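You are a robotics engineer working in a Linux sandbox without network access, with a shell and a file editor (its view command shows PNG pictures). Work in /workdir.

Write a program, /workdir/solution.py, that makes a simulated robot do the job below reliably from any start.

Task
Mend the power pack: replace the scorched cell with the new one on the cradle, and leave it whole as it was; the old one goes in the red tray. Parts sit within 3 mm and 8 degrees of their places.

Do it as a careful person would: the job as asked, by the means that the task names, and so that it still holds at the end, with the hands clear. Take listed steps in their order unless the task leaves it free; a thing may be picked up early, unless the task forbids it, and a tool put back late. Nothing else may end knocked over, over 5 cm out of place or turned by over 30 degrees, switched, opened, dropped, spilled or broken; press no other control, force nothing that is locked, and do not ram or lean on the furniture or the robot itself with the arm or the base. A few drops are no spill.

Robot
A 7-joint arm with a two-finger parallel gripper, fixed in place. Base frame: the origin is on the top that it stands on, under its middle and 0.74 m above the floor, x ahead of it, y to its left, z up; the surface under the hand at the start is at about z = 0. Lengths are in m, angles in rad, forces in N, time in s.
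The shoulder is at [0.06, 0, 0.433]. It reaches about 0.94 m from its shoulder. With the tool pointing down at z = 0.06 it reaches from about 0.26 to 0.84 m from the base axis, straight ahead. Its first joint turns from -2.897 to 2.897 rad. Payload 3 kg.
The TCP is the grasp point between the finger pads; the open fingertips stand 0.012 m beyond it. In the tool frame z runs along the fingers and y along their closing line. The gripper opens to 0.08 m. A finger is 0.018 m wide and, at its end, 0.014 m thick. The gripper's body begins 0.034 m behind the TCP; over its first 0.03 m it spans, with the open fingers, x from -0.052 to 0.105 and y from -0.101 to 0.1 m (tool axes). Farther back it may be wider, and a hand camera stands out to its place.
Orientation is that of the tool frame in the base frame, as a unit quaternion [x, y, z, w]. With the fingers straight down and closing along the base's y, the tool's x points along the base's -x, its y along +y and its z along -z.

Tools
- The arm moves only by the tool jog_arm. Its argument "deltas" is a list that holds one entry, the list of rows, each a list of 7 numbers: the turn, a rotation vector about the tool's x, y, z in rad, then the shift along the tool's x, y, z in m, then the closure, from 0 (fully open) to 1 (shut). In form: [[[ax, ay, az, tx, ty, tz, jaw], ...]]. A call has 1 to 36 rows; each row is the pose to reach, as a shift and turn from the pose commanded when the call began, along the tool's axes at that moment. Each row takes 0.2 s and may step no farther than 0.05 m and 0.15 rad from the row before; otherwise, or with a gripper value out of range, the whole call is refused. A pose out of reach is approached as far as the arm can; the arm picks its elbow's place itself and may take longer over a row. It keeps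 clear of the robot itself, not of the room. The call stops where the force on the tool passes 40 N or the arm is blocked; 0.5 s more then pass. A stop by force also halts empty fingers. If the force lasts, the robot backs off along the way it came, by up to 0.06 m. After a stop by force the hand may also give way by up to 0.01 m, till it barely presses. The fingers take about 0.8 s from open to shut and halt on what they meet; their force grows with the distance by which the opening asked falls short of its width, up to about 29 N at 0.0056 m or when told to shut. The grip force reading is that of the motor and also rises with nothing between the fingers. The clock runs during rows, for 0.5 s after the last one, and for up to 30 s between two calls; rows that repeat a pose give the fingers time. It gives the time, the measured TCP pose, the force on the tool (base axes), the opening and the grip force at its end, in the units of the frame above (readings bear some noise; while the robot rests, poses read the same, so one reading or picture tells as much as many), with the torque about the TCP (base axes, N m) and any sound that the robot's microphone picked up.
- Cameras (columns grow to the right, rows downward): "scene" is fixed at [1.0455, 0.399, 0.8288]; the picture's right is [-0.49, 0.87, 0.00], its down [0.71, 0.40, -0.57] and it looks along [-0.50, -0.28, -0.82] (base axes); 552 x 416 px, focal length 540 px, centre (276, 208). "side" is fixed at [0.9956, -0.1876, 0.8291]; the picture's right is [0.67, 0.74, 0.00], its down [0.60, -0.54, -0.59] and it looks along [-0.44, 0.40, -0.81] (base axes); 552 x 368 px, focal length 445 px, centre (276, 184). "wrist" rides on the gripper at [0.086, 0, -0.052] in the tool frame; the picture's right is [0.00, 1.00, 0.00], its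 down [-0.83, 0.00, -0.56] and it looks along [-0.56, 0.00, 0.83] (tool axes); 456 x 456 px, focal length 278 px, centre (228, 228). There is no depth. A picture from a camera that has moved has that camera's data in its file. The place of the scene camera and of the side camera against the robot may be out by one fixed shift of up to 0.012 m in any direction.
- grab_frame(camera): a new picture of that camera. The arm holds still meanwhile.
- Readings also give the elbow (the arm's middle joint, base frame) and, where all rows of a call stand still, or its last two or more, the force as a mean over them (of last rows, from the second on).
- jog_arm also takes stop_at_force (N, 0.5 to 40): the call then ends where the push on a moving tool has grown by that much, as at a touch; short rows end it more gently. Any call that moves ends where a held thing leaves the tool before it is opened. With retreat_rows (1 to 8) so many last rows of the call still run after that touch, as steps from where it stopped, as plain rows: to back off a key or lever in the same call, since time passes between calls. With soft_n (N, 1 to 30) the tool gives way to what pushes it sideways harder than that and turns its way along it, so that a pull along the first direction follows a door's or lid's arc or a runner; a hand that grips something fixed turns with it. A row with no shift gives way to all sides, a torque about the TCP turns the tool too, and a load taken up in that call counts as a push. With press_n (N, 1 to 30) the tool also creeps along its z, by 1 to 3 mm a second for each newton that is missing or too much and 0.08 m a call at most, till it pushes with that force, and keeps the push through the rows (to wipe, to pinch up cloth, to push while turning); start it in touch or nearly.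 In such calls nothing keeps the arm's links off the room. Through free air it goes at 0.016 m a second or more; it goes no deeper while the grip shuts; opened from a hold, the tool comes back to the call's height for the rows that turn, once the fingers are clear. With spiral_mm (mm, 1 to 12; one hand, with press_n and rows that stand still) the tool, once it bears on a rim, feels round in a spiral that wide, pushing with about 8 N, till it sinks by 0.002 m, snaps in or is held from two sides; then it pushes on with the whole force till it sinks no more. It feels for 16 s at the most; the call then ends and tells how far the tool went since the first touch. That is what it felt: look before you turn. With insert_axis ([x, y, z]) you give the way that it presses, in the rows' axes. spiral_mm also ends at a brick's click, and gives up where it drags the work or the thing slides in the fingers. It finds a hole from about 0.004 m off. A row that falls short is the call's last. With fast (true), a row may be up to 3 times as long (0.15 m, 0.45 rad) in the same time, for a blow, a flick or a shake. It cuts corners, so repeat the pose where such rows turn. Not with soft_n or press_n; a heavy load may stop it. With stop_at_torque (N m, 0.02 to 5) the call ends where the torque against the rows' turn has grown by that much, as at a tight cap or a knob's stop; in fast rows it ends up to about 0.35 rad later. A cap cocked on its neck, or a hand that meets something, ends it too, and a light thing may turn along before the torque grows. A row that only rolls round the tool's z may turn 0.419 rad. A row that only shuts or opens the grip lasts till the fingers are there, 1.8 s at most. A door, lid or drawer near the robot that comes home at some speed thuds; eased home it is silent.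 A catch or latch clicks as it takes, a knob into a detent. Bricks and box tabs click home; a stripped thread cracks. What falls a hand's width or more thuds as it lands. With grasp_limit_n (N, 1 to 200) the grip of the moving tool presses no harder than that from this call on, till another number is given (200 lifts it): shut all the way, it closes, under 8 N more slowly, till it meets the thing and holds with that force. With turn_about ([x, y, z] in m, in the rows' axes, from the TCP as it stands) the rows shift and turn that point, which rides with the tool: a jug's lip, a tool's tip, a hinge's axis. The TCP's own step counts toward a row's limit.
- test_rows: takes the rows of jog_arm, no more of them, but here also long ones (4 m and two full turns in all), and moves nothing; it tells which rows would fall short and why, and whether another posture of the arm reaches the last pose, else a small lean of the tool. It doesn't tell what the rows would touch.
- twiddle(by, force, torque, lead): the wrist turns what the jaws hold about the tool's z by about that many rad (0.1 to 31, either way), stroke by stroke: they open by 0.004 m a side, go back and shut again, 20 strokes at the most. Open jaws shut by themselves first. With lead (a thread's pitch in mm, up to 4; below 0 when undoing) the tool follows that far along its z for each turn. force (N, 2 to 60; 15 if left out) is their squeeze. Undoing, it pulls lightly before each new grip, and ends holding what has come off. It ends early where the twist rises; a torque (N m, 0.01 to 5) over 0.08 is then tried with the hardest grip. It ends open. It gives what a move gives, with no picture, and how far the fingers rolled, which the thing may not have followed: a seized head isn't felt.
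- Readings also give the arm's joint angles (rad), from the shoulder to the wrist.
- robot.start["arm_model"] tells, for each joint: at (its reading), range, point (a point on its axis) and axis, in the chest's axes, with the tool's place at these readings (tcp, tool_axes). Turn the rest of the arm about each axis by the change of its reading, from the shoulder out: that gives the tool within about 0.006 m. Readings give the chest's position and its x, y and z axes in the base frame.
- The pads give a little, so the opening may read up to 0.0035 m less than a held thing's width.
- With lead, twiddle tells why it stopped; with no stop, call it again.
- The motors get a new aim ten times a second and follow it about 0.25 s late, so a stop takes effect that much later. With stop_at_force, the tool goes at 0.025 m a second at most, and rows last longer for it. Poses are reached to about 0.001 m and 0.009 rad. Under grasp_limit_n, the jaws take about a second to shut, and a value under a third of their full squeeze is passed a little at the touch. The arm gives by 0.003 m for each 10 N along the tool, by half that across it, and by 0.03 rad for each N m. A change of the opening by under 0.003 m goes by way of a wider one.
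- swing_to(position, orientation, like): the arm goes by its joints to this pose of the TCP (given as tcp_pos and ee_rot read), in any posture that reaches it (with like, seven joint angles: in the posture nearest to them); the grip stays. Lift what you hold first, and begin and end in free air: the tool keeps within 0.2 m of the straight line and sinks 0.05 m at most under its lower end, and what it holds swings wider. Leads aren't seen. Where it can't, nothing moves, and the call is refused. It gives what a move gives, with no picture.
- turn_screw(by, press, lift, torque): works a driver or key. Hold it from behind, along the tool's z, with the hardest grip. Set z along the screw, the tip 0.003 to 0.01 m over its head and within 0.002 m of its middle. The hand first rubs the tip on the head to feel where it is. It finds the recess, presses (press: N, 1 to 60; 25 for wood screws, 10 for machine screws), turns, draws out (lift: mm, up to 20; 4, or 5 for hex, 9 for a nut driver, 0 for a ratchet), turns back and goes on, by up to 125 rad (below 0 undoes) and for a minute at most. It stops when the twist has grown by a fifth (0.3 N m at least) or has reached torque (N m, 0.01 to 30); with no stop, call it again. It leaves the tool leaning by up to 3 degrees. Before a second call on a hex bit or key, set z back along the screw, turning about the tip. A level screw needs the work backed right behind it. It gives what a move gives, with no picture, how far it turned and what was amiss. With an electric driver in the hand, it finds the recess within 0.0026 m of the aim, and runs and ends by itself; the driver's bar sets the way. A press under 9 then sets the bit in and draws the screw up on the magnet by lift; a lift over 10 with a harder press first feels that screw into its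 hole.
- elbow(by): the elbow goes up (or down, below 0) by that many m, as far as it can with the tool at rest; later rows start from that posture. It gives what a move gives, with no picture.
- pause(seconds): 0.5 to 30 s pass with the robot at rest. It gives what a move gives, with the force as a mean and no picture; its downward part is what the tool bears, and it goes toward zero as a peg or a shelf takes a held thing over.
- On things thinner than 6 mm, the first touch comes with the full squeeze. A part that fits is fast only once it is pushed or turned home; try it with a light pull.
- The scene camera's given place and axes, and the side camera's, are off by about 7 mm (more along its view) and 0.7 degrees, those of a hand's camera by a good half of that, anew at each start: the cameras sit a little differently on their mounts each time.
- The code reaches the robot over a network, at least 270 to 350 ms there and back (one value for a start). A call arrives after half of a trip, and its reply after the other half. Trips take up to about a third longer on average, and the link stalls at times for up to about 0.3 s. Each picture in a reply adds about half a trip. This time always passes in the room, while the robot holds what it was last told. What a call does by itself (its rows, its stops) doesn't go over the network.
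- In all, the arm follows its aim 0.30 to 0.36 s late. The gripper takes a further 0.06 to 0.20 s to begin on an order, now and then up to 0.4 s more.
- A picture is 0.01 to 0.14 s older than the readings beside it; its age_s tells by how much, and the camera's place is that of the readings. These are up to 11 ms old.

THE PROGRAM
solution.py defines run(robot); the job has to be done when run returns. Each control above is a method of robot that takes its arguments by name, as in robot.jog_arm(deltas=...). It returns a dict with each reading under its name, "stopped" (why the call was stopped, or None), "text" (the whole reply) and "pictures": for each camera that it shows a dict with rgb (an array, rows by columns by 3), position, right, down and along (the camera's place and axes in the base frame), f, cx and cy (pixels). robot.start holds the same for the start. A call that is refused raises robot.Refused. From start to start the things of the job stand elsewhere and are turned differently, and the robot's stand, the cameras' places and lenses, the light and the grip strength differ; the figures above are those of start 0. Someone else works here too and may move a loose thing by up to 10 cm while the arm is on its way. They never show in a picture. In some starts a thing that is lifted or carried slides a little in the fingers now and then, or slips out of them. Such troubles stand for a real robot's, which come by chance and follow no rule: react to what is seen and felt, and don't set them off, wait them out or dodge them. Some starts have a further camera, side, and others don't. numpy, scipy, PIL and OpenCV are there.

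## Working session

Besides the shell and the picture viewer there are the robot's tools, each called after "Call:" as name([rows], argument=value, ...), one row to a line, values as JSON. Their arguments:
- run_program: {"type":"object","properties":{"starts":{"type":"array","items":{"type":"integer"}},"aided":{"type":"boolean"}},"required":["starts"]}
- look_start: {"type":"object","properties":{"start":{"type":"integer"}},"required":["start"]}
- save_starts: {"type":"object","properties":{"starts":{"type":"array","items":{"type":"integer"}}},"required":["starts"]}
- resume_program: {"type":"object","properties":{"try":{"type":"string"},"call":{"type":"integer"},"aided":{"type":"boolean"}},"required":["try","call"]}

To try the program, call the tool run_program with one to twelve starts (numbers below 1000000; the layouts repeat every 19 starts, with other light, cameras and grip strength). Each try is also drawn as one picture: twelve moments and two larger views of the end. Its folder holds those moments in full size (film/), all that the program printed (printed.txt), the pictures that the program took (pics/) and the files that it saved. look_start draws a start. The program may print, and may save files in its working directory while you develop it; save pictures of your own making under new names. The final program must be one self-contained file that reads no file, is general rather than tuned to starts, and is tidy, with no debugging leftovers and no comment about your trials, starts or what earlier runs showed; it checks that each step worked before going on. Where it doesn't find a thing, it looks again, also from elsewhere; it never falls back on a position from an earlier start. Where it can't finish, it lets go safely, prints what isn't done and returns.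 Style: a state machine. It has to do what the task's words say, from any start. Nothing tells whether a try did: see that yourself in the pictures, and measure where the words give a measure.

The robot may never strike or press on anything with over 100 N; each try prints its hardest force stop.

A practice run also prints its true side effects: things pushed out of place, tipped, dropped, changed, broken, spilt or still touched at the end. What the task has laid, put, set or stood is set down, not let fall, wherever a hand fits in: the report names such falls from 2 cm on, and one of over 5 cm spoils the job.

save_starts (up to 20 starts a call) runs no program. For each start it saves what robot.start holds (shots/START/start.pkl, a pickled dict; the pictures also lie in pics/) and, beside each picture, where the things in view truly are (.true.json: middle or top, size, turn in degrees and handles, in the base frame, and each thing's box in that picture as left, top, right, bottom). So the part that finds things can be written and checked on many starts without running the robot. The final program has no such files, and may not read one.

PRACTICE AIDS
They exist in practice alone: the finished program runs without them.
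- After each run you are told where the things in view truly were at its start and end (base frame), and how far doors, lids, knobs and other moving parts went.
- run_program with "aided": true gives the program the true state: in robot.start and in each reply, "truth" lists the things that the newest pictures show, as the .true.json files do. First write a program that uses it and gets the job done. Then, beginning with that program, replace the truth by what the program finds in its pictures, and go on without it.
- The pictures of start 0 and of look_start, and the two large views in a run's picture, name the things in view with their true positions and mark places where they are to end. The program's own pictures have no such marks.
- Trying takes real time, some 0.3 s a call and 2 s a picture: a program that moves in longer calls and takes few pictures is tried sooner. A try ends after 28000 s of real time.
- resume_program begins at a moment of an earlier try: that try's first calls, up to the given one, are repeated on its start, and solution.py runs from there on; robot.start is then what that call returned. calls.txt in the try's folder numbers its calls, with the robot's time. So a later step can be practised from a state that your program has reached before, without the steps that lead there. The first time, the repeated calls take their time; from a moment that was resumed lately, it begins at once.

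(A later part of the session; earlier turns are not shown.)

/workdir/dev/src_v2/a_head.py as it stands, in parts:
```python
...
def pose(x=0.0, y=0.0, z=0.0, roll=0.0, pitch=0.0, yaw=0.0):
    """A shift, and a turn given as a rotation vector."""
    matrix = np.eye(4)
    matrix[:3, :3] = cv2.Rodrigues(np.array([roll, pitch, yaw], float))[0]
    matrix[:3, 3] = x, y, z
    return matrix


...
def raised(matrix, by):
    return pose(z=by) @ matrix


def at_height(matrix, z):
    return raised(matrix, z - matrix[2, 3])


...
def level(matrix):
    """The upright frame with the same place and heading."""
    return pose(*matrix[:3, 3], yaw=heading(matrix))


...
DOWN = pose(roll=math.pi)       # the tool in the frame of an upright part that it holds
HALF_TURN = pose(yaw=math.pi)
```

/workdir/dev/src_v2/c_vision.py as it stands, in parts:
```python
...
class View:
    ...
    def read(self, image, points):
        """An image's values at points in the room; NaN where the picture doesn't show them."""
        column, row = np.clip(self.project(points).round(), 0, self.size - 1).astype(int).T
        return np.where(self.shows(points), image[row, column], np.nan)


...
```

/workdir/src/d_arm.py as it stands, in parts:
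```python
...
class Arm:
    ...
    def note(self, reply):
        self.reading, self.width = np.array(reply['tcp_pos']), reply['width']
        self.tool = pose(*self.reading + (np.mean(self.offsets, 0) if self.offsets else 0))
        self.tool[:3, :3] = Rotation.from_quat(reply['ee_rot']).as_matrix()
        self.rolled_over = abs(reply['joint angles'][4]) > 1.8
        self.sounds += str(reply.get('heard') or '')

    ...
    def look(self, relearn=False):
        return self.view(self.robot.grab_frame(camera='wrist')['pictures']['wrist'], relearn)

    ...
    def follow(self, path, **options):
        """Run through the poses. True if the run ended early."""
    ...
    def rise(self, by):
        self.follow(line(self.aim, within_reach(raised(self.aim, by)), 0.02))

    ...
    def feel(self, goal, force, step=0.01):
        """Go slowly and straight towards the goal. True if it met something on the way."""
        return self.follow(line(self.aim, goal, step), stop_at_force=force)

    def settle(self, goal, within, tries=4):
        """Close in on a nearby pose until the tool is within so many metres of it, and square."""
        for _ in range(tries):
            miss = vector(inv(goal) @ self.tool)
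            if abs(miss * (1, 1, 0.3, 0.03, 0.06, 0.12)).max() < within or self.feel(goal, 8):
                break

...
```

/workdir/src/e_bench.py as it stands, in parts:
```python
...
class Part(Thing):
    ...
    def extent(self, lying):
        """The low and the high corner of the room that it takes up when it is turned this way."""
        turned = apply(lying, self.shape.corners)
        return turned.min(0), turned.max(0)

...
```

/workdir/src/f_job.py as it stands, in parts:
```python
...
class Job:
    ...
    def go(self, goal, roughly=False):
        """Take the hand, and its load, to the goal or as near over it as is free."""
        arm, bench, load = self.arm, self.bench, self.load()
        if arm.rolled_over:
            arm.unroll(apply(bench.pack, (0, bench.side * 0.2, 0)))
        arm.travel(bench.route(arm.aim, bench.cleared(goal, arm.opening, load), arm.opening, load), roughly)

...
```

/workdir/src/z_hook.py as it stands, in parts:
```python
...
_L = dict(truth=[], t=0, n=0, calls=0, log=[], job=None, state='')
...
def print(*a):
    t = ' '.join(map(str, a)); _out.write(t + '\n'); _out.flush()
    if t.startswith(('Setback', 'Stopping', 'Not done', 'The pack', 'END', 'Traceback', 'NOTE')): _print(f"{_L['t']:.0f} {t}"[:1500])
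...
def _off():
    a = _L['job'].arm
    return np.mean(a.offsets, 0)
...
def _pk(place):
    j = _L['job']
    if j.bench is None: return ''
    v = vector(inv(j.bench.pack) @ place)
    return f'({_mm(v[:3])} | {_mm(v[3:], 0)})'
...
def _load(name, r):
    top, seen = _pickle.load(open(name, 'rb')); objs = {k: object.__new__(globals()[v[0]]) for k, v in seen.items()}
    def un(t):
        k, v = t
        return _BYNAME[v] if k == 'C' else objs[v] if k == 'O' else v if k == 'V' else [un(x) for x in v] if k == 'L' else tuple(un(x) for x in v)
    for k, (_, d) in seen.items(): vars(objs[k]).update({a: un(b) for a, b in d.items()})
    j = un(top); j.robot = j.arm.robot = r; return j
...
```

Call:
run_program(starts=[39,43,45,46,18,47,48,49], aided=true)

```text
start 39: the program ran to its end; ended at 102 s after 47 calls; force stops 0; side effects: none; picture: runs/024_start39/film.png
truly, at the start (base frame, m): cell middle [0.294, -0.036, 0.009], turned 114.0 degrees; battery cover middle [0.5, 0.135, 0.032], turned 180.0 degrees; scrap top [0.795, 0.135, 0.004], turned 180.0 degrees; cradle middle [0.22, 0.15, 0.008], turned 180.0 degrees
truly, at the end (base frame, m): cell middle [0.606, 0.135, 0.024], turned 180.0 degrees; cell middle [0.294, -0.036, 0.009], turned 114.0 degrees; cell middle [0.465, 0.135, 0.024], turned 180.0 degrees; cell middle [0.393, 0.135, 0.024], turned 180.0 degrees; cell retainer middle [0.5, 0.135, 0.033], turned 180.0 degrees; protection board middle [0.5, 0.135, 0.041], turned 180.0 degrees; steel clip middle [0.606, 0.135, 0.027], turned 180.0 degrees; battery cover middle [0.55, 0.268, 0.017], turned -180.0 degrees; scorched cell middle [0.535, 0.135, 0.024], turned 180.0 degrees; scrap top [0.795, 0.135,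 0.004], turned 180.0 degrees; red tray middle [0.795, 0.135, 0.011], turned 180.0 degrees; cradle middle [0.22, 0.15, 0.008], turned 180.0 degrees
54 NOTE inject ('cover', 'aside', -0.05, 0.17, 0.075, 1.0)
70 NOTE saved at call 33
70 Setback: the part left the fingers.
102 NOTE cover lies (-50.6 -135.0 17.0 | 0 0 0) tilt 0 [0.0, 0.034] -> next_step true-est[-0.3 -0.5 -0.0 yaw -0.3 tilt 0]
102 NOTE [('protection board', '(-0.7 -2.0 41.0 | 0 0 0)', 0, [0.036, 0.046])]
102 NOTE saved2 at call 47
102 Traceback (most recent call last):
  File "solution.py", line 1528, in run
    _main(j, r)
    ~~~~~^^^^^^
  File "<string>", line 1, in _main
  File "solution.py", line 902, in run
    state = state()
  File "<string>", line 19, in _identify
RuntimeError: stop

102 END t 101.5 calls 47 pics 17 setbacks 1

start 43: the program ran to its end; ended at 101 s after 47 calls; force stops 0; side effects: none; picture: runs/024_start43/film.png
truly, at the start (base frame, m): cell middle [0.273, -0.139, 0.013], turned 152.0 degrees; battery cover middle [0.435, 0.131, 0.032], turned -135.0 degrees; scrap top [0.644, 0.339, 0.004], turned -135.0 degrees; leaflet middle [0.678, -0.105, 0.133], turned -139.0 degrees; cradle middle [0.228, -0.096, 0.008], turned -96.0 degrees
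truly, at the end (base frame, m): cell middle [0.51, 0.206, 0.024], turned -135.0 degrees; cell middle [0.273, -0.139, 0.013], turned 152.0 degrees; cell middle [0.41, 0.106, 0.024], turned -135.0 degrees; cell retainer middle [0.435, 0.131, 0.033], turned -135.0 degrees; protection board middle [0.435, 0.131, 0.041], turned -135.0 degrees; steel clip middle [0.51, 0.206, 0.027], turned -135.0 degrees; steel clip middle [0.36, 0.055, 0.027], turned -135.0 degrees; battery cover middle [0.333, 0.306, 0.017], turned -135.0 degrees; scorched cell middle [0.46, 0.156, 0.024], turned -135.0 degrees; scrap top [0.644, 0.339, 0.004], turned -135.0 degrees; red tray middle [0.644, 0.339, 0.011], turned -135.0 degrees
55 NOTE inject ('cover', 'aside', -0.05, 0.17, 0.075, -1.1)
70 NOTE saved at call 33
70 Setback: the part left the fingers.
100 NOTE cover lies (-51.0 -197.0 17.0 | 0 0 2) tilt 0 [0.0, 0.034] -> next_step true-est[0.0 0.4 0.0 yaw 0.3 tilt 0]
100 NOTE [('protection board', '(0.2 -1.1 41.0 | 0 0 2)', 0, [0.036, 0.046])]
100 NOTE saved2 at call 47
100 Traceback (most recent call last):
  File "solution.py", line 1528, in run
    _main(j, r)
    ~~~~~^^^^^^
  File "<string>", line 1, in _main
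  File "solution.py", line 902, in run
    state = state()
  File "<string>", line 19, in _identify
RuntimeError: stop

100 END t 100.5 calls 47 pics 17 setbacks 1

start 45: the program ran to its end; ended at 108 s after 47 calls; force stops 0; side effects: none; picture: runs/024_start45/film.png
truly, at the start (base frame, m): cell middle [-0.042, 0.377, 0.009], turned -32.0 degrees; battery cover middle [0.115, 0.45, 0.032], turned -90.0 degrees; scrap top [0.115, 0.745, 0.004], turned -90.0 degrees; leaflet middle [0.353, 0.408, 0.133], turned -80.0 degrees; red tray middle [0.115, 0.745, 0.011], turned -90.0 degrees
truly, at the end (base frame, m): cell middle [0.115, 0.557, 0.024], turned -90.0 degrees; cell middle [-0.043, 0.375, 0.009], turned -32.0 degrees; cell middle [0.115, 0.344, 0.024], turned -90.0 degrees; cell retainer middle [0.115, 0.45, 0.033], turned -90.0 degrees; protection board middle [0.115, 0.45, 0.041], turned -90.0 degrees; steel clip middle [0.115, 0.557, 0.027], turned -90.0 degrees; steel clip middle [0.115, 0.344, 0.027], turned -90.0 degrees; battery cover middle [-0.011, 0.502, 0.02], turned -77.0 degrees; scorched cell middle [0.115, 0.486, 0.024], turned -90.0 degrees; scrap top [0.115, 0.745, 0.004], turned -90.0 degrees; red tray middle [0.115, 0.745, 0.011], turned -90.0 degrees; cradle middle [0.1, 0.17, 0.008], turned -90.0 degrees; leaflet middle [0.353, 0.408, 0.133], turned -80.0 degrees
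57 NOTE inject ('cover', 'aside', -0.05, 0.17, 0.11, 1.5)
75 NOTE saved at call 33
75 Setback: the part left the fingers.
107 NOTE cover lies (-51.8 -127.6 20.0 | 0 0 227) tilt 90 [0.0, 0.04] -> next_step true-est[0.5 -0.2 -0.7 yaw 0.4 tilt 90]
107 NOTE [('protection board', '(0.2 -1.6 41.0 | 0 0 -0)', 0, [0.036, 0.046])]
107 NOTE saved2 at call 47
107 Traceback (most recent call last):
  File "solution.py", line 1528, in run
    _main(j, r)
    ~~~~~^^^^^^
  File "<string>", line 1, in _main
  File "solution.py", line 902, in run
    state = state()
  File "<string>", line 19, in _identify
RuntimeError: stop

107 END t 106.8 calls 47 pics 17 setbacks 1

start 46: the program ran to its end; ended at 288 s after 150 calls; force stops 1, the hardest at 57 N; side effects: none; picture: runs/024_start46/film.png
truly, at the start (base frame, m): cell middle [0.123, 0.344, 0.009], turned -39.0 degrees; battery cover middle [0.329, 0.378, 0.032], turned -135.0 degrees; scrap top [0.538, 0.587, 0.004], turned -135.0 degrees; cradle middle [0.12, 0.191, 0.008], turned -135.0 degrees
truly, at the end (base frame, m): cell middle [0.404, 0.454, 0.024], turned -135.0 degrees; cell middle [0.353, 0.403, 0.024], turned -135.0 degrees; cell middle [0.304, 0.353, 0.024], turned -135.0 degrees; cell middle [0.254, 0.303, 0.024], turned -135.0 degrees; cell retainer middle [0.307, 0.468, 0.006], turned -135.0 degrees; protection board middle [0.301, 0.472, 0.017], turned -135.0 degrees; steel clip middle [0.265, 0.511, 0.011], turned -135.0 degrees; steel clip middle [0.194, 0.441, 0.011], turned -135.0 degrees; battery cover middle [0.174, 0.556, 0.017], turned -134.0 degrees; scorched cell middle [0.539, 0.591, 0.013], turned -130.0 degrees; scrap top [0.538, 0.587, 0.004], turned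 -135.0 degrees; red tray middle [0.538, 0.587, 0.011], turned -135.0 degrees; cradle middle [0.12, 0.191, 0.008], turned -135.0 degrees; leaflet middle [0.568, 0.164, 0.133], turned -124.0 degrees
133 NOTE inject ('retainer', 'aside', -0.05, 0.09, 0.11, 1.5)
140 Setback: the arm did not get through.
288 NOTE retainer lies (-48.7 -80.3 6.0 | 0 0 0) tilt 0 [0.0, 0.013] -> next_step true-est[0.1 -0.4 0.4 yaw -0.2 tilt 0]
288 NOTE [('protection board', '(-47.3 -87.4 17.0 | 0 0 0)', 97, [0.009, 0.026])]
288 NOTE saved2 at call 149
288 Traceback (most recent call last):
  File "solution.py", line 1528, in run
    _main(j, r)
    ~~~~~^^^^^^
  File "<string>", line 1, in _main
  File "solution.py", line 902, in run
    state = state()
  File "<string>", line 19, in _identify
RuntimeError: stop

288 END t 287.7 calls 149 pics 45 setbacks 1

start 18: the program ran to its end; ended at 204 s after 101 calls; force stops 0; side effects: none; picture: runs/024_start18/film.png
truly, at the start (base frame, m): cell middle [0.331, 0.295, 0.009], turned 42.0 degrees; battery cover middle [0.435, 0.272, 0.032], turned -135.0 degrees; scrap top [0.644, 0.481, 0.004], turned -135.0 degrees; leaflet middle [0.709, 0.143, 0.133], turned -140.0 degrees; red tray middle [0.644, 0.481, 0.011], turned -135.0 degrees; cradle middle [0.226, 0.085, 0.008], turned -135.0 degrees
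truly, at the end (base frame, m): cell middle [0.51, 0.347, 0.024], turned -135.0 degrees; cell middle [0.331, 0.295, 0.009], turned 42.0 degrees; cell middle [0.41, 0.247, 0.024], turned -135.0 degrees; cell middle [0.36, 0.197, 0.024], turned -135.0 degrees; cell retainer middle [0.431, 0.349, 0.012], turned -139.0 degrees; protection board middle [0.4, 0.39, 0.005], turned -145.0 degrees; steel clip middle [0.371, 0.405, 0.011], turned -135.0 degrees; steel clip middle [0.237, 0.273, 0.011], turned -135.0 degrees; battery cover middle [0.295, 0.442, 0.017], turned -135.0 degrees; scorched cell middle [0.46, 0.297, 0.024], turned -135.0 degrees; scrap top [0.644, 0.481, 0.004], turned -135.0 degrees; red tray middle [0.644, 0.481, 0.011], turned -135.0 degrees; cradle middle [0.226, 0.085, 0.008], turned -135.0 degrees; leaflet middle [0.709, 0.143, 0.133], turned -140.0 degrees
129 NOTE inject ('retainer', 'aside', -0.025)
137 NOTE saved at call 73
137 Setback: the part left the fingers.
203 NOTE retainer lies (-53.4 -57.5 12.0 | 0 0 -69) tilt 90 [0.0, 0.024] -> next_step true-est[0.4 -1.9 -0.4 yaw 0.3 tilt 90]
203 NOTE [('protection board', '(-60.4 -108.4 5.0 | 0 0 -174)', 0, [0.0, 0.01])]
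203 NOTE saved2 at call 100
203 Traceback (most recent call last):
  File "solution.py", line 1528, in run
    _main(j, r)
    ~~~~~^^^^^^
  File "<string>", line 1, in _main
  File "solution.py", line 902, in run
    state = state()
  File "<string>", line 19, in _identify
RuntimeError: stop

203 END t 203.0 calls 100 pics 32 setbacks 1

start 47: the program ran to its end; ended at 178 s after 89 calls; force stops 0; side effects: none; picture: runs/024_start47/film.png
truly, at the start (base frame, m): cell middle [0.293, 0.204, 0.009], turned 127.0 degrees; battery cover middle [0.47, 0.166, 0.032], turned -135.0 degrees; scrap top [0.679, 0.375, 0.004], turned -135.0 degrees; tape measure middle [0.467, -0.367, 0.033], turned -160.0 degrees; leaflet middle [0.633, 0.026, 0.133], turned -145.0 degrees
truly, at the end (base frame, m): cell middle [0.546, 0.241, 0.024], turned -135.0 degrees; cell middle [0.293, 0.204, 0.009], turned 127.0 degrees; cell middle [0.445, 0.141, 0.024], turned -135.0 degrees; cell middle [0.395, 0.09, 0.024], turned -135.0 degrees; cell retainer middle [0.45, 0.205, 0.012], turned -135.0 degrees; protection board middle [0.433, 0.22, 0.005], turned -135.0 degrees; steel clip middle [0.407, 0.3, 0.011], turned -134.0 degrees; steel clip middle [0.357, 0.25, 0.011], turned -135.0 degrees; battery cover middle [0.322, 0.343, 0.017], turned -135.0 degrees; scorched cell middle [0.495, 0.191, 0.024], turned -135.0 degrees; scrap top [0.679, 0.375, 0.004], turned -135.0 degrees; leaflet middle [0.633, 0.026, 0.133], turned -145.0 degrees; red tray middle [0.679, 0.375, 0.011], turned -135.0 degrees
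138 NOTE inject ('retainer', 'aside', -0.015)
146 NOTE saved at call 75
146 Setback: the part left the fingers.
177 NOTE retainer lies (-15.0 -42.3 12.0 | 0 0 1) tilt 122 [-0.001, 0.026] -> next_step true-est[-12.7 -3.3 -0.2 yaw -0.1 tilt 122]
177 NOTE [('protection board', '(-13.6 -64.9 5.0 | 0 0 1)', 180, [0.0, 0.01])]
177 NOTE saved2 at call 89
177 Traceback (most recent call last):
  File "solution.py", line 1528, in run
    _main(j, r)
    ~~~~~^^^^^^
  File "<string>", line 1, in _main
  File "solution.py", line 902, in run
    state = state()
  File "<string>", line 19, in _identify
RuntimeError: stop

177 END t 176.8 calls 89 pics 26 setbacks 1

start 48: the program ran to its end; ended at 100 s after 47 calls; force stops 0; side effects: none; picture: runs/024_start48/film.png
truly, at the start (base frame, m): cell middle [0.488, 0.064, 0.009], turned -130.0 degrees; battery cover middle [0.5, 0.135, 0.032], turned 180.0 degrees; scrap top [0.795, 0.135, 0.004], turned 180.0 degrees; leaflet middle [0.528, -0.182, 0.133], turned 178.0 degrees; cradle middle [0.22, 0.15, 0.008], turned 180.0 degrees; red tray middle [0.795, 0.135, 0.011], turned 180.0 degrees
truly, at the end (base frame, m): cell middle [0.488, 0.064, 0.009], turned -130.0 degrees; cell middle [0.465, 0.135, 0.024], turned 180.0 degrees; cell middle [0.393, 0.135, 0.024], turned 180.0 degrees; cell retainer middle [0.499, 0.135, 0.033], turned -180.0 degrees; protection board middle [0.5, 0.135, 0.041], turned -180.0 degrees; steel clip middle [0.606, 0.135, 0.027], turned 180.0 degrees; steel clip middle [0.393, 0.135, 0.027], turned -180.0 degrees; battery cover middle [0.499, 0.215, 0.017], turned 177.0 degrees; scorched cell middle [0.535, 0.135, 0.024], turned 180.0 degrees; scrap top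 [0.795, 0.135, 0.004], turned 180.0 degrees; cradle middle [0.22, 0.15, 0.008], turned 180.0 degrees; red tray middle [0.795, 0.135, 0.011], turned 180.0 degrees; leaflet middle [0.528, -0.182, 0.133], turned 178.0 degrees
59 NOTE inject ('cover', 'aside', -0.02)
67 NOTE saved at call 33
67 Setback: the part left the fingers.
99 NOTE cover lies (2.5 -80.2 17.0 | 0 0 -52) tilt 180 [0.0, 0.034] -> next_step true-est[-0.0 0.2 -0.0 yaw 0.1 tilt 180]
99 NOTE [('protection board', '(1.5 -0.2 41.0 | 0 0 0)', 0, [0.036, 0.046])]
99 NOTE saved2 at call 47
99 Traceback (most recent call last):
  File "solution.py", line 1528, in run
    _main(j, r)
    ~~~~~^^^^^^
  File "<string>", line 1, in _main
  File "solution.py", line 902, in run
    state = state()
  File "<string>", line 19, in _identify
RuntimeError: stop

99 END t 98.9 calls 47 pics 17 setbacks 1

start 49: the program ran to its end; ended at 98 s after 46 calls; force stops 0; side effects: none; picture: runs/024_start49/film.png
truly, at the start (base frame, m): cell middle [0.43, 0.086, 0.009], turned -68.0 degrees; battery cover middle [0.435, 0.201, 0.032], turned -135.0 degrees; scrap top [0.644, 0.41, 0.004], turned -135.0 degrees; red tray middle [0.644, 0.41, 0.011], turned -135.0 degrees
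truly, at the end (base frame, m): cell middle [0.51, 0.277, 0.024], turned -135.0 degrees; cell middle [0.43, 0.086, 0.009], turned -68.0 degrees; cell middle [0.41, 0.176, 0.024], turned -135.0 degrees; cell retainer middle [0.435, 0.201, 0.033], turned -135.0 degrees; protection board middle [0.435, 0.201, 0.041], turned -135.0 degrees; steel clip middle [0.51, 0.277, 0.027], turned -135.0 degrees; steel clip middle [0.36, 0.126, 0.027], turned -135.0 degrees; battery cover middle [0.385, 0.256, 0.02], turned -134.0 degrees; scorched cell middle [0.46, 0.227, 0.024], turned -135.0 degrees; scrap top [0.644, 0.41, 0.004], turned -135.0 degrees; cradle middle [0.226, 0.014, 0.008], turned -135.0 degrees; red tray middle [0.644, 0.41, 0.011], turned -135.0 degrees; leaflet middle [0.613, -0.029, 0.133], turned -148.0 degrees
58 NOTE inject ('cover', 'aside', -0.04)
66 NOTE saved at call 32
66 Setback: the part left the fingers.
97 NOTE cover lies (-2.7 -72.7 20.0 | 0 0 18) tilt 90 [0.0, 0.04] -> next_step true-est[-0.5 -0.2 0.1 yaw -0.3 tilt 90]
97 NOTE [('protection board', '(0.8 1.5 41.0 | 0 0 1)', 0, [0.036, 0.046])]
97 NOTE saved2 at call 46
97 Traceback (most recent call last):
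  File "solution.py", line 1528, in run
    _main(j, r)
    ~~~~~^^^^^^
  File "<string>", line 1, in _main
  File "solution.py", line 902, in run
    state = state()
  File "<string>", line 19, in _identify
RuntimeError: stop

97 END t 96.9 calls 46 pics 17 setbacks 1
```

```bash
cd /workdir && for s in 45 48 49 18 47 46; do tail -1 runs/024_start$s/calls.txt; done; cat > dev/inject.py <<'EOF'
exec(open('/workdir/dev/inj_base.py').read(), globals())
def _tr(name):
    o = _L['job'].robot.grab_frame(camera='scene')
    return [(_pk(pose(*t['centre'], yaw=math.radians(t['yaw']))), t['tilt'], t['foot_top_z']) for t in o['truth'] if t['name'] == name] or \
      [(_pk(pose(*t['centre'], yaw=math.radians(t['yaw']))), t['tilt'], t['foot_top_z']) for t in _L['job'].robot.grab_frame(camera='wrist')['truth'] if t['name'] == name]
def _push(j, frame, w, h, way, below, sweep, lag=0.0, name='battery cover'):
    """frame: level, on the table under the part's middle"""
    arm = j.arm
    zt = h - below
    def tool(y, z): return frame @ pose(0, way * (y + 0.04), z + 0.012) @ DOWN
    arm.opening = 0.08
    j.go(tool(-w / 2 - 0.004, zt))
    arm.feel(tool(-w / 2 - 0.004, zt), 5)
    R, a0 = math.hypot(w, zt), math.atan2(zt, w)
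    path = [tool(-w / 2 - 0.001, zt)] + [tool(w / 2 - R * math.cos(a0 + t) + lag * min(t / 0.3, 1), R * math.sin(a0 + t)) for t in np.linspace(0, sweep, 16)]
    print('NOTE stop', arm.follow(path, stop_at_force=8))
    arm.rise(0.04)
    print('NOTE', _tr(name))
def _main(j, r):
    j = _load(f'/workdir/runs/024_start{_START}/job2.pkl', r); _L['job'] = j; j.arm.note(r.start)
    p = j.cover; frame = at_height(level(p.place @ inv(p.face)), 0)
    if frame[:2, 0] @ j.bench.pack[:2, 0] < 0: frame = frame @ HALF_TURN
    print('NOTE', _pk(frame), _tr('battery cover'))
    _push(j, frame, 0.034, 0.040, -1, 0.005, 1.2)
    j.arm.look()
EOF
```

```text
47 107.3 s grab_frame
47 99.3 s grab_frame
46 97.3 s grab_frame
101 203.3 s grab_frame
89 177.2 s grab_frame
150 288.1 s grab_frame
```

Call:
resume_program(try="024_start45", call=47, aided=true)

```text
start 45: the program ran to its end; ended at 119 s after 7 calls; force stops 0; side effects: none; picture: runs/025_start45/film.png
truly, at the start (base frame, m): cell middle [-0.042, 0.377, 0.009], turned -32.0 degrees; battery cover middle [0.115, 0.45, 0.032], turned -90.0 degrees; scrap top [0.115, 0.745, 0.004], turned -90.0 degrees; leaflet middle [0.353, 0.408, 0.133], turned -80.0 degrees; red tray middle [0.115, 0.745, 0.011], turned -90.0 degrees
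truly, at the end (base frame, m): cell middle [0.115, 0.557, 0.024], turned -90.0 degrees; cell middle [-0.052, 0.362, 0.009], turned -32.0 degrees; cell retainer middle [0.115, 0.45, 0.033], turned -90.0 degrees; protection board middle [0.115, 0.45, 0.041], turned -90.0 degrees; steel clip middle [0.115, 0.557, 0.027], turned -90.0 degrees; battery cover middle [0.034, 0.488, 0.017], turned -87.0 degrees; scorched cell middle [0.115, 0.486, 0.024], turned -90.0 degrees; scrap top [0.115, 0.745, 0.004], turned -90.0 degrees; red tray middle [0.115, 0.745, 0.011], turned -90.0 degrees; cradle middle [0.1, 0.17, 0.008], turned -90.0 degrees; leaflet middle [0.353, 0.408, 0.133], turned -80.0 degrees
0 NOTE (-51.8 -126.3 0.0 | 0 0 220) [('(-37.8 -82.6 17.0 | 0 0 52)', 180, [0.0, 0.034])]
116 NOTE stop False
118 NOTE [('(-37.8 -82.6 17.0 | 0 0 52)', 180, [0.0, 0.034])]
118 END t 117.7 calls 7 pics 3 setbacks 0
```

```bash
cd /workdir && cat > dev/inject.py <<'EOF'
exec(open('/workdir/dev/inj_base.py').read(), globals())
def _t(name):
    for cam in ('scene', 'wrist'):
        c = [t for t in _L['job'].robot.grab_frame(camera=cam)['truth'] if t['name'] == name]
        if c: return c[0]
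def _frame(name):
    t = _t(name); j = _L['job']
    f = at_height(pose(*t['centre'] + _off(), yaw=math.radians(t['yaw'])), 0)
    if f[:2, 0] @ j.bench.pack[:2, 0] < 0: f = f @ HALF_TURN
    print('NOTE', name, _pk(f), t['tilt'], t['foot_top_z'])
    return f, t
def _push(j, frame, w, h, way, below, sweep, lag=0.0):
    """frame: level, on the table under the part's middle"""
    arm = j.arm
    zt = h - below
    def tool(y, z): return frame @ pose(0, way * (y + 0.04), z + 0.012) @ DOWN
    arm.opening = 0.08
    j.go(tool(-w / 2 - 0.004, zt))
    arm.feel(tool(-w / 2 - 0.004, zt), 5)
    R, a0 = math.hypot(w, zt), math.atan2(zt, w)
    path = [tool(-w / 2 - 0.001, zt)] + [tool(w / 2 - R * math.cos(a0 + t) + lag * min(t / 0.3, 1), R * math.sin(a0 + t)) for t in np.linspace(0, sweep, 16)]
    print('NOTE stop', arm.follow(path, stop_at_force=8))
    arm.rise(0.04)
def _main(j, r):
    j = _load(f'/workdir/runs/024_start{_START}/job2.pkl', r); _L['job'] = j; j.arm.note(r.start)
    p = j.cover
    for k in range(3):
        frame, t = _frame('battery cover'); h = t['foot_top_z'][1]; w = 0.074 - h
        p.place = raised(frame, 0.017)
        _push(j, frame, w, h, -1, 0.005, 1.3, 0.001)
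    _frame('battery cover')
EOF
```

```text
(no output)
```

Call:
resume_program(try="024_start48", call=47, aided=true)

```text
start 48: the program ran to its end; ended at 120 s after 12 calls; force stops 0; side effects: none; picture: runs/026_start48/film.png
truly, at the start (base frame, m): cell middle [0.488, 0.064, 0.009], turned -130.0 degrees; battery cover middle [0.5, 0.135, 0.032], turned 180.0 degrees; scrap top [0.795, 0.135, 0.004], turned 180.0 degrees; leaflet middle [0.528, -0.182, 0.133], turned 178.0 degrees; cradle middle [0.22, 0.15, 0.008], turned 180.0 degrees; red tray middle [0.795, 0.135, 0.011], turned 180.0 degrees
truly, at the end (base frame, m): 
0 NOTE battery cover (-2.3 -83.4 0.0 | 0 0 -70) 180 [0.0, 0.034]
106 NOTE stop False
108 NOTE battery cover (-3.3 -89.4 0.0 | 0 0 -70) 180 [0.0, 0.034]
117 NOTE stop False
118 Traceback (most recent call last):
  File "solution.py", line 1528, in run
    _main(j, r)
    ~~~~~^^^^^^
  File "<string>", line 28, in _main
  File "<string>", line 8, in _frame
TypeError: 'NoneType' object is not subscriptable

118 END t 118.1 calls 12 pics 4 setbacks 0
```

View /workdir/runs/026_start48/film.png

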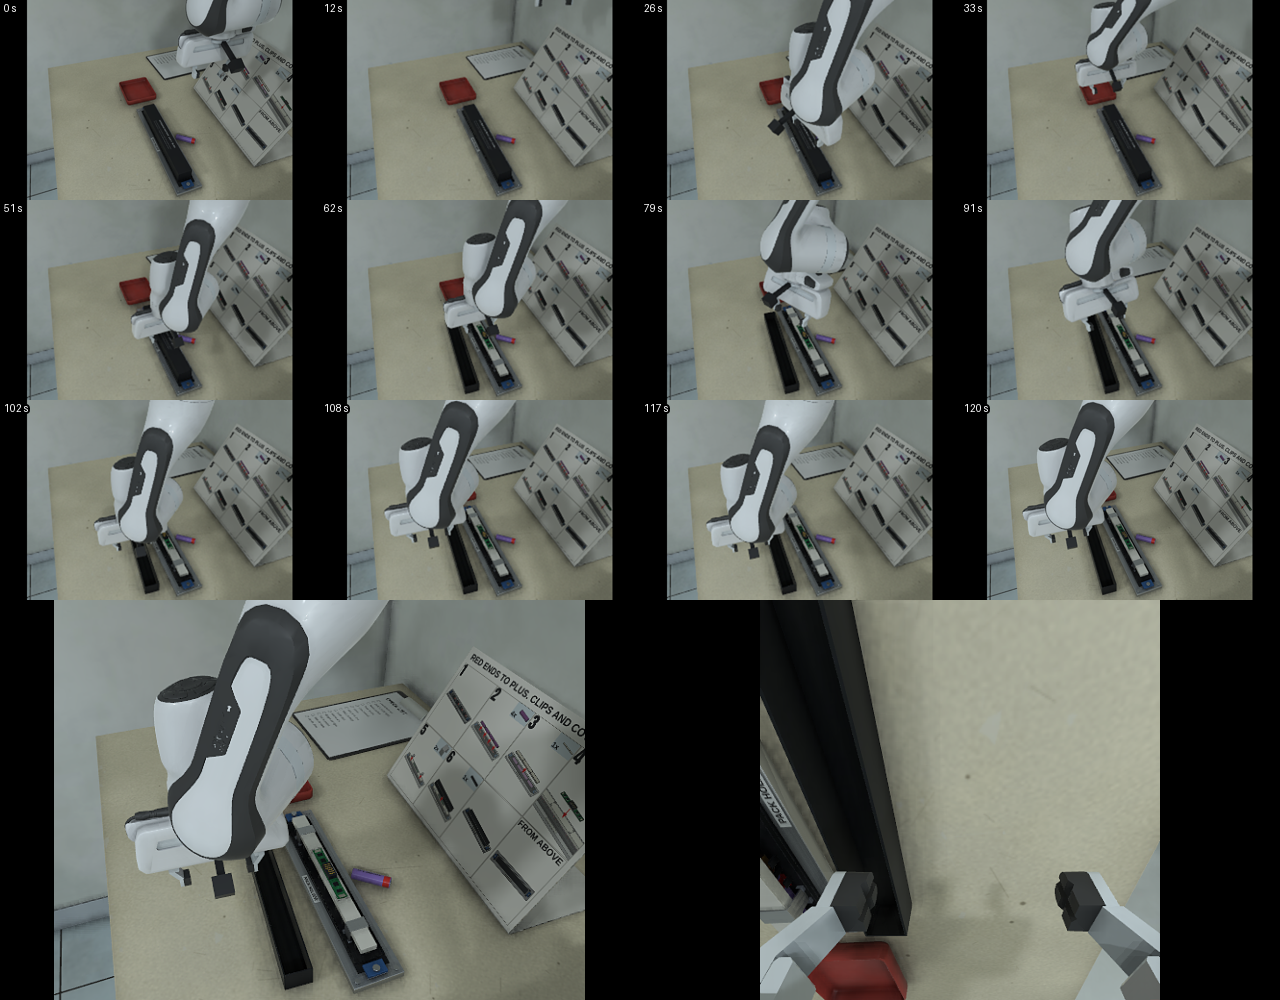

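```bash
cd /workdir && python3 - <<'EOF'
s=open('dev/inject.py').read()
i=s.index('def _main')
s=s[:i]+'''def _tt(name):
    t = _t(name)
    return t and (_pk(pose(*t['centre'] + _off(), yaw=math.radians(t['yaw'])))[:22], t['tilt'], t['foot_top_z'])
def _main(j, r):
    j = _load(f'/workdir/runs/024_start{_START}/job2.pkl', r); _L['job'] = j; j.arm.note(r.start)
    p = j.cover; arm = j.arm; way = -1; N = 'battery cover'
    frame, t = _frame(N); h = t['foot_top_z'][1]; w = 0.074 - h
    p.place = raised(frame, 0.017)
    def tool(y, z): return frame @ pose(0, way * (y + 0.04), z + 0.012) @ DOWN
    arm.opening = 0.08
    j.go(tool(-w / 2 - 0.004, h - 0.004)); arm.feel(tool(-w / 2 - 0.004, h - 0.004), 5)
    for y in (0.004, 0.008):
        arm.feel(tool(-w / 2 + y, h - 0.004), 8, 0.002); print('NOTE horizontal', y, _tt(N))
    arm.feel(tool(-w / 2 + 0.004, h - 0.016), 8)
    for k in range(1, 6):
        arm.feel(tool(-w / 2 + 0.008 + 0.003 * k, h - 0.016 + 0.005 * k), 8, 0.002); print('NOTE steep', k, _tt(N))
'''
open('dev/inject.py','w').write(s)
EOF
```

```text
(no output)
```

Call:
resume_program(try="024_start48", call=47, aided=true)

```text
start 48: the program ran to its end; ended at 121 s after 19 calls; force stops 0; side effects: none; picture: runs/027_start48/film.png
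truly, at the start (base frame, m): cell middle [0.488, 0.064, 0.009], turned -130.0 degrees; battery cover middle [0.5, 0.135, 0.032], turned 180.0 degrees; scrap top [0.795, 0.135, 0.004], turned 180.0 degrees; leaflet middle [0.528, -0.182, 0.133], turned 178.0 degrees; cradle middle [0.22, 0.15, 0.008], turned 180.0 degrees; red tray middle [0.795, 0.135, 0.011], turned 180.0 degrees
truly, at the end (base frame, m): cell middle [0.606, 0.135, 0.024], turned 180.0 degrees; cell middle [0.488, 0.064, 0.009], turned -130.0 degrees; cell retainer middle [0.5, 0.135, 0.033], turned -180.0 degrees; protection board middle [0.5, 0.134, 0.041], turned 180.0 degrees; steel clip middle [0.606, 0.135, 0.027], turned 180.0 degrees; steel clip middle [0.393, 0.135, 0.027], turned 180.0 degrees; battery cover middle [0.503, 0.236, 0.017], turned 176.0 degrees; scorched cell middle [0.535, 0.135, 0.024], turned 180.0 degrees; scrap top [0.795, 0.135, 0.004], turned 180.0 degrees; red tray middle [0.795, 0.135, 0.011], turned 180.0 degrees; leaflet middle [0.528, -0.182, 0.133], turned 178.0 degrees
0 NOTE battery cover (-2.3 -83.4 0.0 | 0 0 -70) 180 [0.0, 0.034]
104 NOTE horizontal 0.004 None
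106 NOTE horizontal 0.008 ('(-2.3 -91.4 17.0 | 0 0', 180, [0.0, 0.034])
111 NOTE steep 1 ('(-3.3 -94.4 17.0 | 0 0', 180, [0.0, 0.034])
113 NOTE steep 2 ('(-3.3 -96.4 17.0 | 0 0', 180, [0.0, 0.034])
115 NOTE steep 3 ('(-3.3 -100.4 17.0 | 0 ', 180, [0.0, 0.034])
118 NOTE steep 4 ('(-3.3 -101.4 17.0 | 0 ', 180, [0.0, 0.034])
120 NOTE steep 5 ('(-3.3 -101.4 17.0 | 0 ', 180, [0.0, 0.034])
120 END t 119.8 calls 19 pics 9 setbacks 0
```

```bash
cd /workdir && python3 - <<'EOF'
s=open('dev/inject.py').read()
i=s.index('def _main')
s=s[:i]+'''def _tip(j, frame, w, h, way, N, e=0.003, sweep=1.3, press=0.0012, watch=True):
    arm = j.arm
    def tool(y, z): return frame @ pose(0, way * (y + w / 2 - 0.04), z + 0.012) @ DOWN
    arm.opening = 0.08
    j.go(tool(-e, h + 0.005)); arm.feel(tool(-e, h + 0.004), 3)
    arm.feel(tool(-e, h - 0.004), 2, 0.001)
    h0 = arm.tool[2, 3] - 0.012; print('NOTE top', round(h0 * 1000, 1), h)
    R = h0 - press
    path = [tool(R * math.sin(t) - e * math.cos(t), max(R * math.cos(t) + e * math.sin(t) - 0.002 * t, 0.002)) for t in np.linspace(0, sweep, 16)]
    for k in ((0, 4, 8, 12) if watch else (0,)):
        s = arm.follow(path[k:k + 4] if watch else path, stop_at_force=15)
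        print('NOTE', k, s, _tt(N), j.robot.pause(seconds=0.5)['ft_force'])
    arm.follow([path[-1] @ pose(0, -way * 0.006, -0.003)]); arm.rise(0.05)
def _main(j, r):
    j = _load(f'/workdir/runs/024_start{_START}/job2.pkl', r); _L['job'] = j; j.arm.note(r.start)
    p = j.cover; arm = j.arm; way = -1; N = 'battery cover'
    for k in range(2):
        frame, t = _frame(N); h = t['foot_top_z'][1]; w = 0.074 - h
        p.place = raised(frame, 0.017)
        _tip(j, frame, w, h, way, N)
    print('NOTE', _tt(N))
'''
open('dev/inject.py','w').write(s)
EOF
```

```text
(no output)
```

Call:
resume_program(try="024_start48", call=47, aided=true)

```text
start 48: the program ran to its end; ended at 148 s after 37 calls; force stops 0; side effects: none; picture: runs/028_start48/film.png
truly, at the start (base frame, m): cell middle [0.488, 0.064, 0.009], turned -130.0 degrees; battery cover middle [0.5, 0.135, 0.032], turned 180.0 degrees; scrap top [0.795, 0.135, 0.004], turned 180.0 degrees; leaflet middle [0.528, -0.182, 0.133], turned 178.0 degrees; cradle middle [0.22, 0.15, 0.008], turned 180.0 degrees; red tray middle [0.795, 0.135, 0.011], turned 180.0 degrees
truly, at the end (base frame, m): cell middle [0.488, 0.064, 0.009], turned -130.0 degrees; cell middle [0.465, 0.135, 0.024], turned 180.0 degrees; cell retainer middle [0.5, 0.134, 0.033], turned -180.0 degrees; protection board middle [0.5, 0.135, 0.041], turned 180.0 degrees; steel clip middle [0.606, 0.135, 0.027], turned 180.0 degrees; steel clip middle [0.393, 0.135, 0.027], turned 180.0 degrees; battery cover middle [0.503, 0.224, 0.017], turned 178.0 degrees; scorched cell middle [0.535, 0.135, 0.024], turned 180.0 degrees; scrap top [0.795, 0.135, 0.004], turned 180.0 degrees; red tray middle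 [0.795, 0.135, 0.011], turned 180.0 degrees; leaflet middle [0.528, -0.182, 0.133], turned 178.0 degrees
0 NOTE battery cover (-2.3 -83.4 0.0 | 0 0 -70) 180 [0.0, 0.034]
104 NOTE top 45.5 0.034
107 NOTE 0 False ('(-2.3 -83.4 17.0 | 0 0', 180, [0.0, 0.034]) [-0.5, 0.2, 0.0]
111 NOTE 4 False ('(-2.3 -83.4 17.0 | 0 0', 180, [0.0, 0.034]) [-0.1, 1.2, -0.7]
115 NOTE 8 False ('(-2.3 -83.4 17.0 | 0 0', 180, [0.0, 0.034]) [0.5, 0.7, 0.0]
119 NOTE 12 False ('(-2.3 -84.4 17.0 | 0 0', 180, [0.0, 0.034]) [0.4, -0.1, 0.6]
122 NOTE battery cover (-3.3 -92.4 0.0 | 0 0 -70) 180 [0.0, 0.034]
129 NOTE top 33.5 0.034
133 NOTE 0 False ('(-3.3 -96.4 21.0 | 0 0', 168, [0.0, 0.041]) [-0.7, -0.5, 3.4]
137 NOTE 4 False ('(-2.3 -88.4 17.0 | 0 0', 180, [0.0, 0.034]) [0.0, -0.8, 0.5]
141 NOTE 8 False ('(-2.3 -88.4 17.0 | 0 0', 180, [0.0, 0.034]) [-0.3, 0.1, -0.2]
144 NOTE 12 False ('(-2.3 -88.4 17.0 | 0 0', 180, [0.0, 0.034]) [0.1, 0.7, 0.6]
147 NOTE ('(-3.3 -89.4 17.0 | 0 0', 180, [0.0, 0.034])
147 END t 147.4 calls 37 pics 11 setbacks 0
```

```bash
cd /workdir && grep -E "touch|STOP" runs/028_start48/log.txt | head; python3 - <<'EOF'
s=open('dev/inject.py').read()
i=s.index('def _tip')
s=s[:i]+'''def _tip(j, frame, w, h, way, N, e=0.003, sweep=1.3, press=0.0012, n=2, pivot=0.002):
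    arm = j.arm
    def tool(y, z): return frame @ pose(0, way * (y + w / 2 - 0.04), z + 0.012) @ DOWN
    arm.opening = 0.08
    j.go(tool(-e, h + 0.005)); arm.feel(tool(-e, h + 0.003), 6); arm.settle(tool(-e, h + 0.003), 0.0005)
    R = h - press
    path = [tool(-e + (R + 0.002) * math.sin(t), max(R * math.cos(t) + pivot * math.sin(t), 0.002)) for t in np.linspace(0, sweep, 16)]
    for k in range(0, 16, n):
        s = arm.follow(path[k:k + n], stop_at_force=15)
        print('NOTE', k, s, _pk(arm.tool)[:20], _tt(N), j.robot.pause(seconds=0.5)['ft_force'])
    arm.follow([path[-1] @ pose(0, -way * 0.006, -0.003)]); arm.rise(0.05)
def _main(j, r):
    j = _load(f'/workdir/runs/024_start{_START}/job2.pkl', r); _L['job'] = j; j.arm.note(r.start)
    p = j.cover; arm = j.arm; way = -1; N = 'battery cover'
    for k in range(1):
        frame, t = _frame(N); h = t['foot_top_z'][1]; w = 0.074 - h
        p.place = raised(frame, 0.017)
        _tip(j, frame, w, h, way, N, 0.008)
    print('NOTE', _tt(N))
'''
open('dev/inject.py','w').write(s)
EOF
```

```text
      touch 3 at -0.4 -0.5 7.4 from goal
      touch 2 at -0.3 -0.1 15.5 from goal
      touch 2 at -0.8 -1.4 3.5 from goal
```

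Call:
resume_program(try="024_start48", call=47, aided=true)

```text
start 48: the program ran to its end; ended at 137 s after 31 calls; force stops 0; side effects: none; picture: runs/029_start48/film.png
truly, at the start (base frame, m): cell middle [0.488, 0.064, 0.009], turned -130.0 degrees; battery cover middle [0.5, 0.135, 0.032], turned 180.0 degrees; scrap top [0.795, 0.135, 0.004], turned 180.0 degrees; leaflet middle [0.528, -0.182, 0.133], turned 178.0 degrees; cradle middle [0.22, 0.15, 0.008], turned 180.0 degrees; red tray middle [0.795, 0.135, 0.011], turned 180.0 degrees
truly, at the end (base frame, m): cell middle [0.488, 0.064, 0.009], turned -130.0 degrees; cell middle [0.465, 0.135, 0.024], turned 180.0 degrees; cell retainer middle [0.5, 0.135, 0.033], turned 180.0 degrees; protection board middle [0.501, 0.144, 0.043], turned 179.0 degrees; steel clip middle [0.606, 0.135, 0.027], turned 180.0 degrees; steel clip middle [0.394, 0.135, 0.027], turned 180.0 degrees; battery cover middle [0.502, 0.218, 0.017], turned 176.0 degrees; scorched cell middle [0.535, 0.135, 0.024], turned 180.0 degrees; scrap top [0.795, 0.135, 0.004], turned 180.0 degrees; red tray middle [0.795, 0.135, 0.011], turned 180.0 degrees; leaflet middle [0.528, -0.182, 0.133], turned 178.0 degrees
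0 NOTE battery cover (-2.3 -83.4 0.0 | 0 0 -70) 180 [0.0, 0.034]
107 NOTE 0 True (-1.2 -55.5 57.4 | - ('(-2.3 -83.4 17.0 | 0 0', 180, [0.0, 0.034]) [-0.8, -0.5, 0.6]
111 NOTE 2 True (-0.9 -56.2 57.1 | - ('(-2.3 -83.4 17.0 | 0 0', 180, [0.0, 0.034]) [0.3, 1.7, 1.5]
114 NOTE 4 True (-1.4 -56.7 57.1 | - ('(-2.3 -83.4 17.0 | 0 0', 180, [0.0, 0.034]) [1.1, 1.3, 3.3]
118 NOTE 6 True (-1.1 -57.3 56.9 | - ('(-2.3 -83.4 17.0 | 0 0', 180, [0.0, 0.034]) [0.3, 0.4, 3.7]
121 NOTE 8 True (-1.2 -57.9 56.8 | - ('(-2.3 -83.4 17.0 | 0 0', 180, [0.0, 0.034]) [-0.3, 2.0, 4.2]
125 NOTE 10 True (-1.3 -59.2 56.9 | - ('(-2.3 -83.4 17.0 | 0 0', 180, [0.0, 0.034]) [-1.2, 1.4, 6.6]
128 NOTE 12 True (-1.8 -60.1 56.0 | - ('(-2.3 -83.4 17.0 | 0 0', 180, [0.0, 0.034]) [0.8, -0.1, 0.5]
133 NOTE 14 False (-2.2 -89.9 24.6 | 3 ('(-2.3 -83.4 17.0 | 0 0', 180, [0.0, 0.034]) [-0.9, -0.7, 3.1]
136 NOTE ('(-2.3 -83.4 17.0 | 0 0', 180, [0.0, 0.034])
136 END t 136.2 calls 31 pics 10 setbacks 0
```

```bash
cd /workdir && python3 - <<'EOF'
s=open('dev/inject.py').read()
i=s.index('def _main')
s=s[:i]+'''def _park(j, p, N, face):
    frame, t = _frame(N); j.part, j.goal = p, 'aside'
    p.face = face; p.place = raised(frame, -p.extent(face)[0][2]) @ face
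    st = j.grasp
    while st.__name__ != 'next_step': st = st()
def _main(j, r):
    j = _load(f'/workdir/runs/024_start{_START}/job2.pkl', r); _L['job'] = j; j.arm.note(r.start)
    p = j.cover; arm = j.arm; way = 1; N = 'battery cover'
    _park(j, p, N, DOWN)
    for k, e in enumerate((0.008, 0.003)):
        frame, t = _frame(N); h = t['foot_top_z'][1]; w = 0.074 - h
        p.place = raised(frame, 0.017)
        _tip(j, frame, w, h, way, N, e)
    print('NOTE', _tt(N))
'''
open('dev/inject.py','w').write(s)
EOF
```

```text
(no output)
```

Call:
resume_program(try="024_start48", call=47, aided=true)

```text
start 48: the program ran to its end; ended at 123 s after 16 calls; force stops 0; side effects: none; picture: runs/030_start48/film.png
truly, at the start (base frame, m): cell middle [0.488, 0.064, 0.009], turned -130.0 degrees; battery cover middle [0.5, 0.135, 0.032], turned 180.0 degrees; scrap top [0.795, 0.135, 0.004], turned 180.0 degrees; leaflet middle [0.528, -0.182, 0.133], turned 178.0 degrees; cradle middle [0.22, 0.15, 0.008], turned 180.0 degrees; red tray middle [0.795, 0.135, 0.011], turned 180.0 degrees
truly, at the end (base frame, m): 
0 NOTE battery cover (-2.3 -83.4 0.0 | 0 0 -70) 180 [0.0, 0.034]
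121 Traceback (most recent call last):
  File "solution.py", line 1528, in run
    _main(j, r)
    ~~~~~^^^^^^
  File "<string>", line 48, in _main
  File "<string>", line 8, in _frame
TypeError: 'NoneType' object is not subscriptable

121 END t 121.2 calls 16 pics 5 setbacks 0
```

```bash
cd /workdir && python3 - <<'EOF'
s=open('dev/inject.py').read()
s=s.replace("    t = _t(name); j = _L['job']\n","""    t = _t(name); j = _L['job']
    if t is None: j.arm.opening = 0.08; j.go(raised(j.arm.aim, 0.08)); t = _t(name)
""")
open('dev/inject.py','w').write(s)
EOF
```

```text
(no output)
```

Call:
resume_program(try="024_start48", call=47, aided=true)

```text
start 48: the program ran to its end; ended at 196 s after 76 calls; force stops 0; side effects: none; picture: runs/031_start48/film.png
truly, at the start (base frame, m): cell middle [0.488, 0.064, 0.009], turned -130.0 degrees; battery cover middle [0.5, 0.135, 0.032], turned 180.0 degrees; scrap top [0.795, 0.135, 0.004], turned 180.0 degrees; leaflet middle [0.528, -0.182, 0.133], turned 178.0 degrees; cradle middle [0.22, 0.15, 0.008], turned 180.0 degrees; red tray middle [0.795, 0.135, 0.011], turned 180.0 degrees
truly, at the end (base frame, m): cell middle [0.606, 0.135, 0.024], turned 180.0 degrees; cell middle [0.488, 0.064, 0.009], turned -130.0 degrees; cell retainer middle [0.5, 0.135, 0.033], turned -180.0 degrees; protection board middle [0.5, 0.134, 0.041], turned 180.0 degrees; steel clip middle [0.606, 0.135, 0.027], turned 180.0 degrees; steel clip middle [0.393, 0.135, 0.027], turned 180.0 degrees; battery cover middle [0.52, 0.291, 0.017], turned -179.0 degrees; scorched cell middle [0.535, 0.135, 0.024], turned 180.0 degrees; scrap top [0.795, 0.135, 0.004], turned 180.0 degrees; red tray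 middle [0.795, 0.135, 0.011], turned 180.0 degrees; leaflet middle [0.528, -0.182, 0.133], turned 178.0 degrees
0 NOTE battery cover (-2.3 -83.4 0.0 | 0 0 -70) 180 [0.0, 0.034]
120 NOTE battery cover (-20.2 -220.4 0.0 | 0 0 0) 180 [0.0, 0.034]
128 NOTE 0 False (-20.3 -246.3 45.7 | ('(-20.2 -219.4 18.0 | 0', 176, [0.0, 0.036]) [0.5, -0.1, 3.1]
131 NOTE 2 False (-20.2 -238.4 44.6 | ('(-20.2 -214.4 22.0 | 0', 163, [0.0, 0.044]) [-0.2, -0.5, 1.6]
135 NOTE 4 False (-19.6 -233.7 42.7 | ('(-19.2 -211.4 24.0 | 0', 154, [0.0, 0.048]) [-0.3, -1.6, 3.3]
138 NOTE 6 False (-20.4 -228.3 39.7 | ('(-20.2 -207.4 26.0 | 0', 141, [0.0, 0.051]) [-0.2, -0.1, -0.1]
142 NOTE 8 False (-20.4 -224.5 35.9 | ('(-20.2 -203.4 26.0 | 0', 132, [0.0, 0.052]) [0.3, -0.7, 0.4]
145 NOTE 10 False (-19.5 -219.6 31.8 | ('(-20.2 -198.4 26.0 | 0', 122, [0.0, 0.052]) [1.0, -0.9, 0.6]
149 NOTE 12 False (-19.2 -216.2 27.2 | ('(-20.2 -182.4 20.0 | 0', 92, [0.0, 0.041]) [0.4, 0.4, -0.1]
152 NOTE 14 False (-20.3 -214.8 23.5 | ('(-20.2 -181.4 20.0 | 0', 90, [0.0, 0.04]) [-0.7, 0.2, 0.4]
155 NOTE battery cover (-21.2 -154.4 0.0 | 0 0 0) 180 [0.0, 0.034]
168 NOTE 0 False (-21.8 -175.8 45.5 | ('(-22.2 -153.4 18.0 | 0', 177, [0.0, 0.036]) [0.7, 0.2, 1.7]
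171 NOTE 2 False (-21.7 -169.2 44.6 | ('(-22.2 -149.4 21.0 | 0', 166, [0.0, 0.042]) [1.0, 0.2, 3.2]
175 NOTE 4 False (-21.5 -163.7 41.5 | ('(-21.2 -146.4 25.0 | 0', 147, [0.0, 0.05]) [0.1, -1.4, 1.5]
178 NOTE 6 False (-20.9 -157.2 40.2 | ('(-20.2 -156.4 17.0 | 0', 180, [0.0, 0.034]) [0.0, 0.6, -0.2]
182 NOTE 8 False (-20.9 -152.7 37.0 | ('(-20.2 -156.4 17.0 | 0', 180, [0.0, 0.034]) [-0.1, 0.3, -0.6]
185 NOTE 10 False (-21.4 -149.4 31.8 | ('(-20.2 -156.4 17.0 | 0', 180, [0.0, 0.034]) [-0.2, 0.1, -0.2]
189 NOTE 12 False (-22.5 -145.3 28.4 | ('(-20.2 -156.4 17.0 | 0', 180, [0.0, 0.034]) [-0.6, -0.3, 0.1]
192 NOTE 14 False (-21.4 -144.2 22.3 | ('(-20.2 -156.4 17.0 | 0', 180, [0.0, 0.034]) [0.5, 1.3, -0.4]
195 NOTE ('(-20.2 -156.4 17.0 | 0', 180, [0.0, 0.034])
195 END t 195.1 calls 76 pics 22 setbacks 0
```

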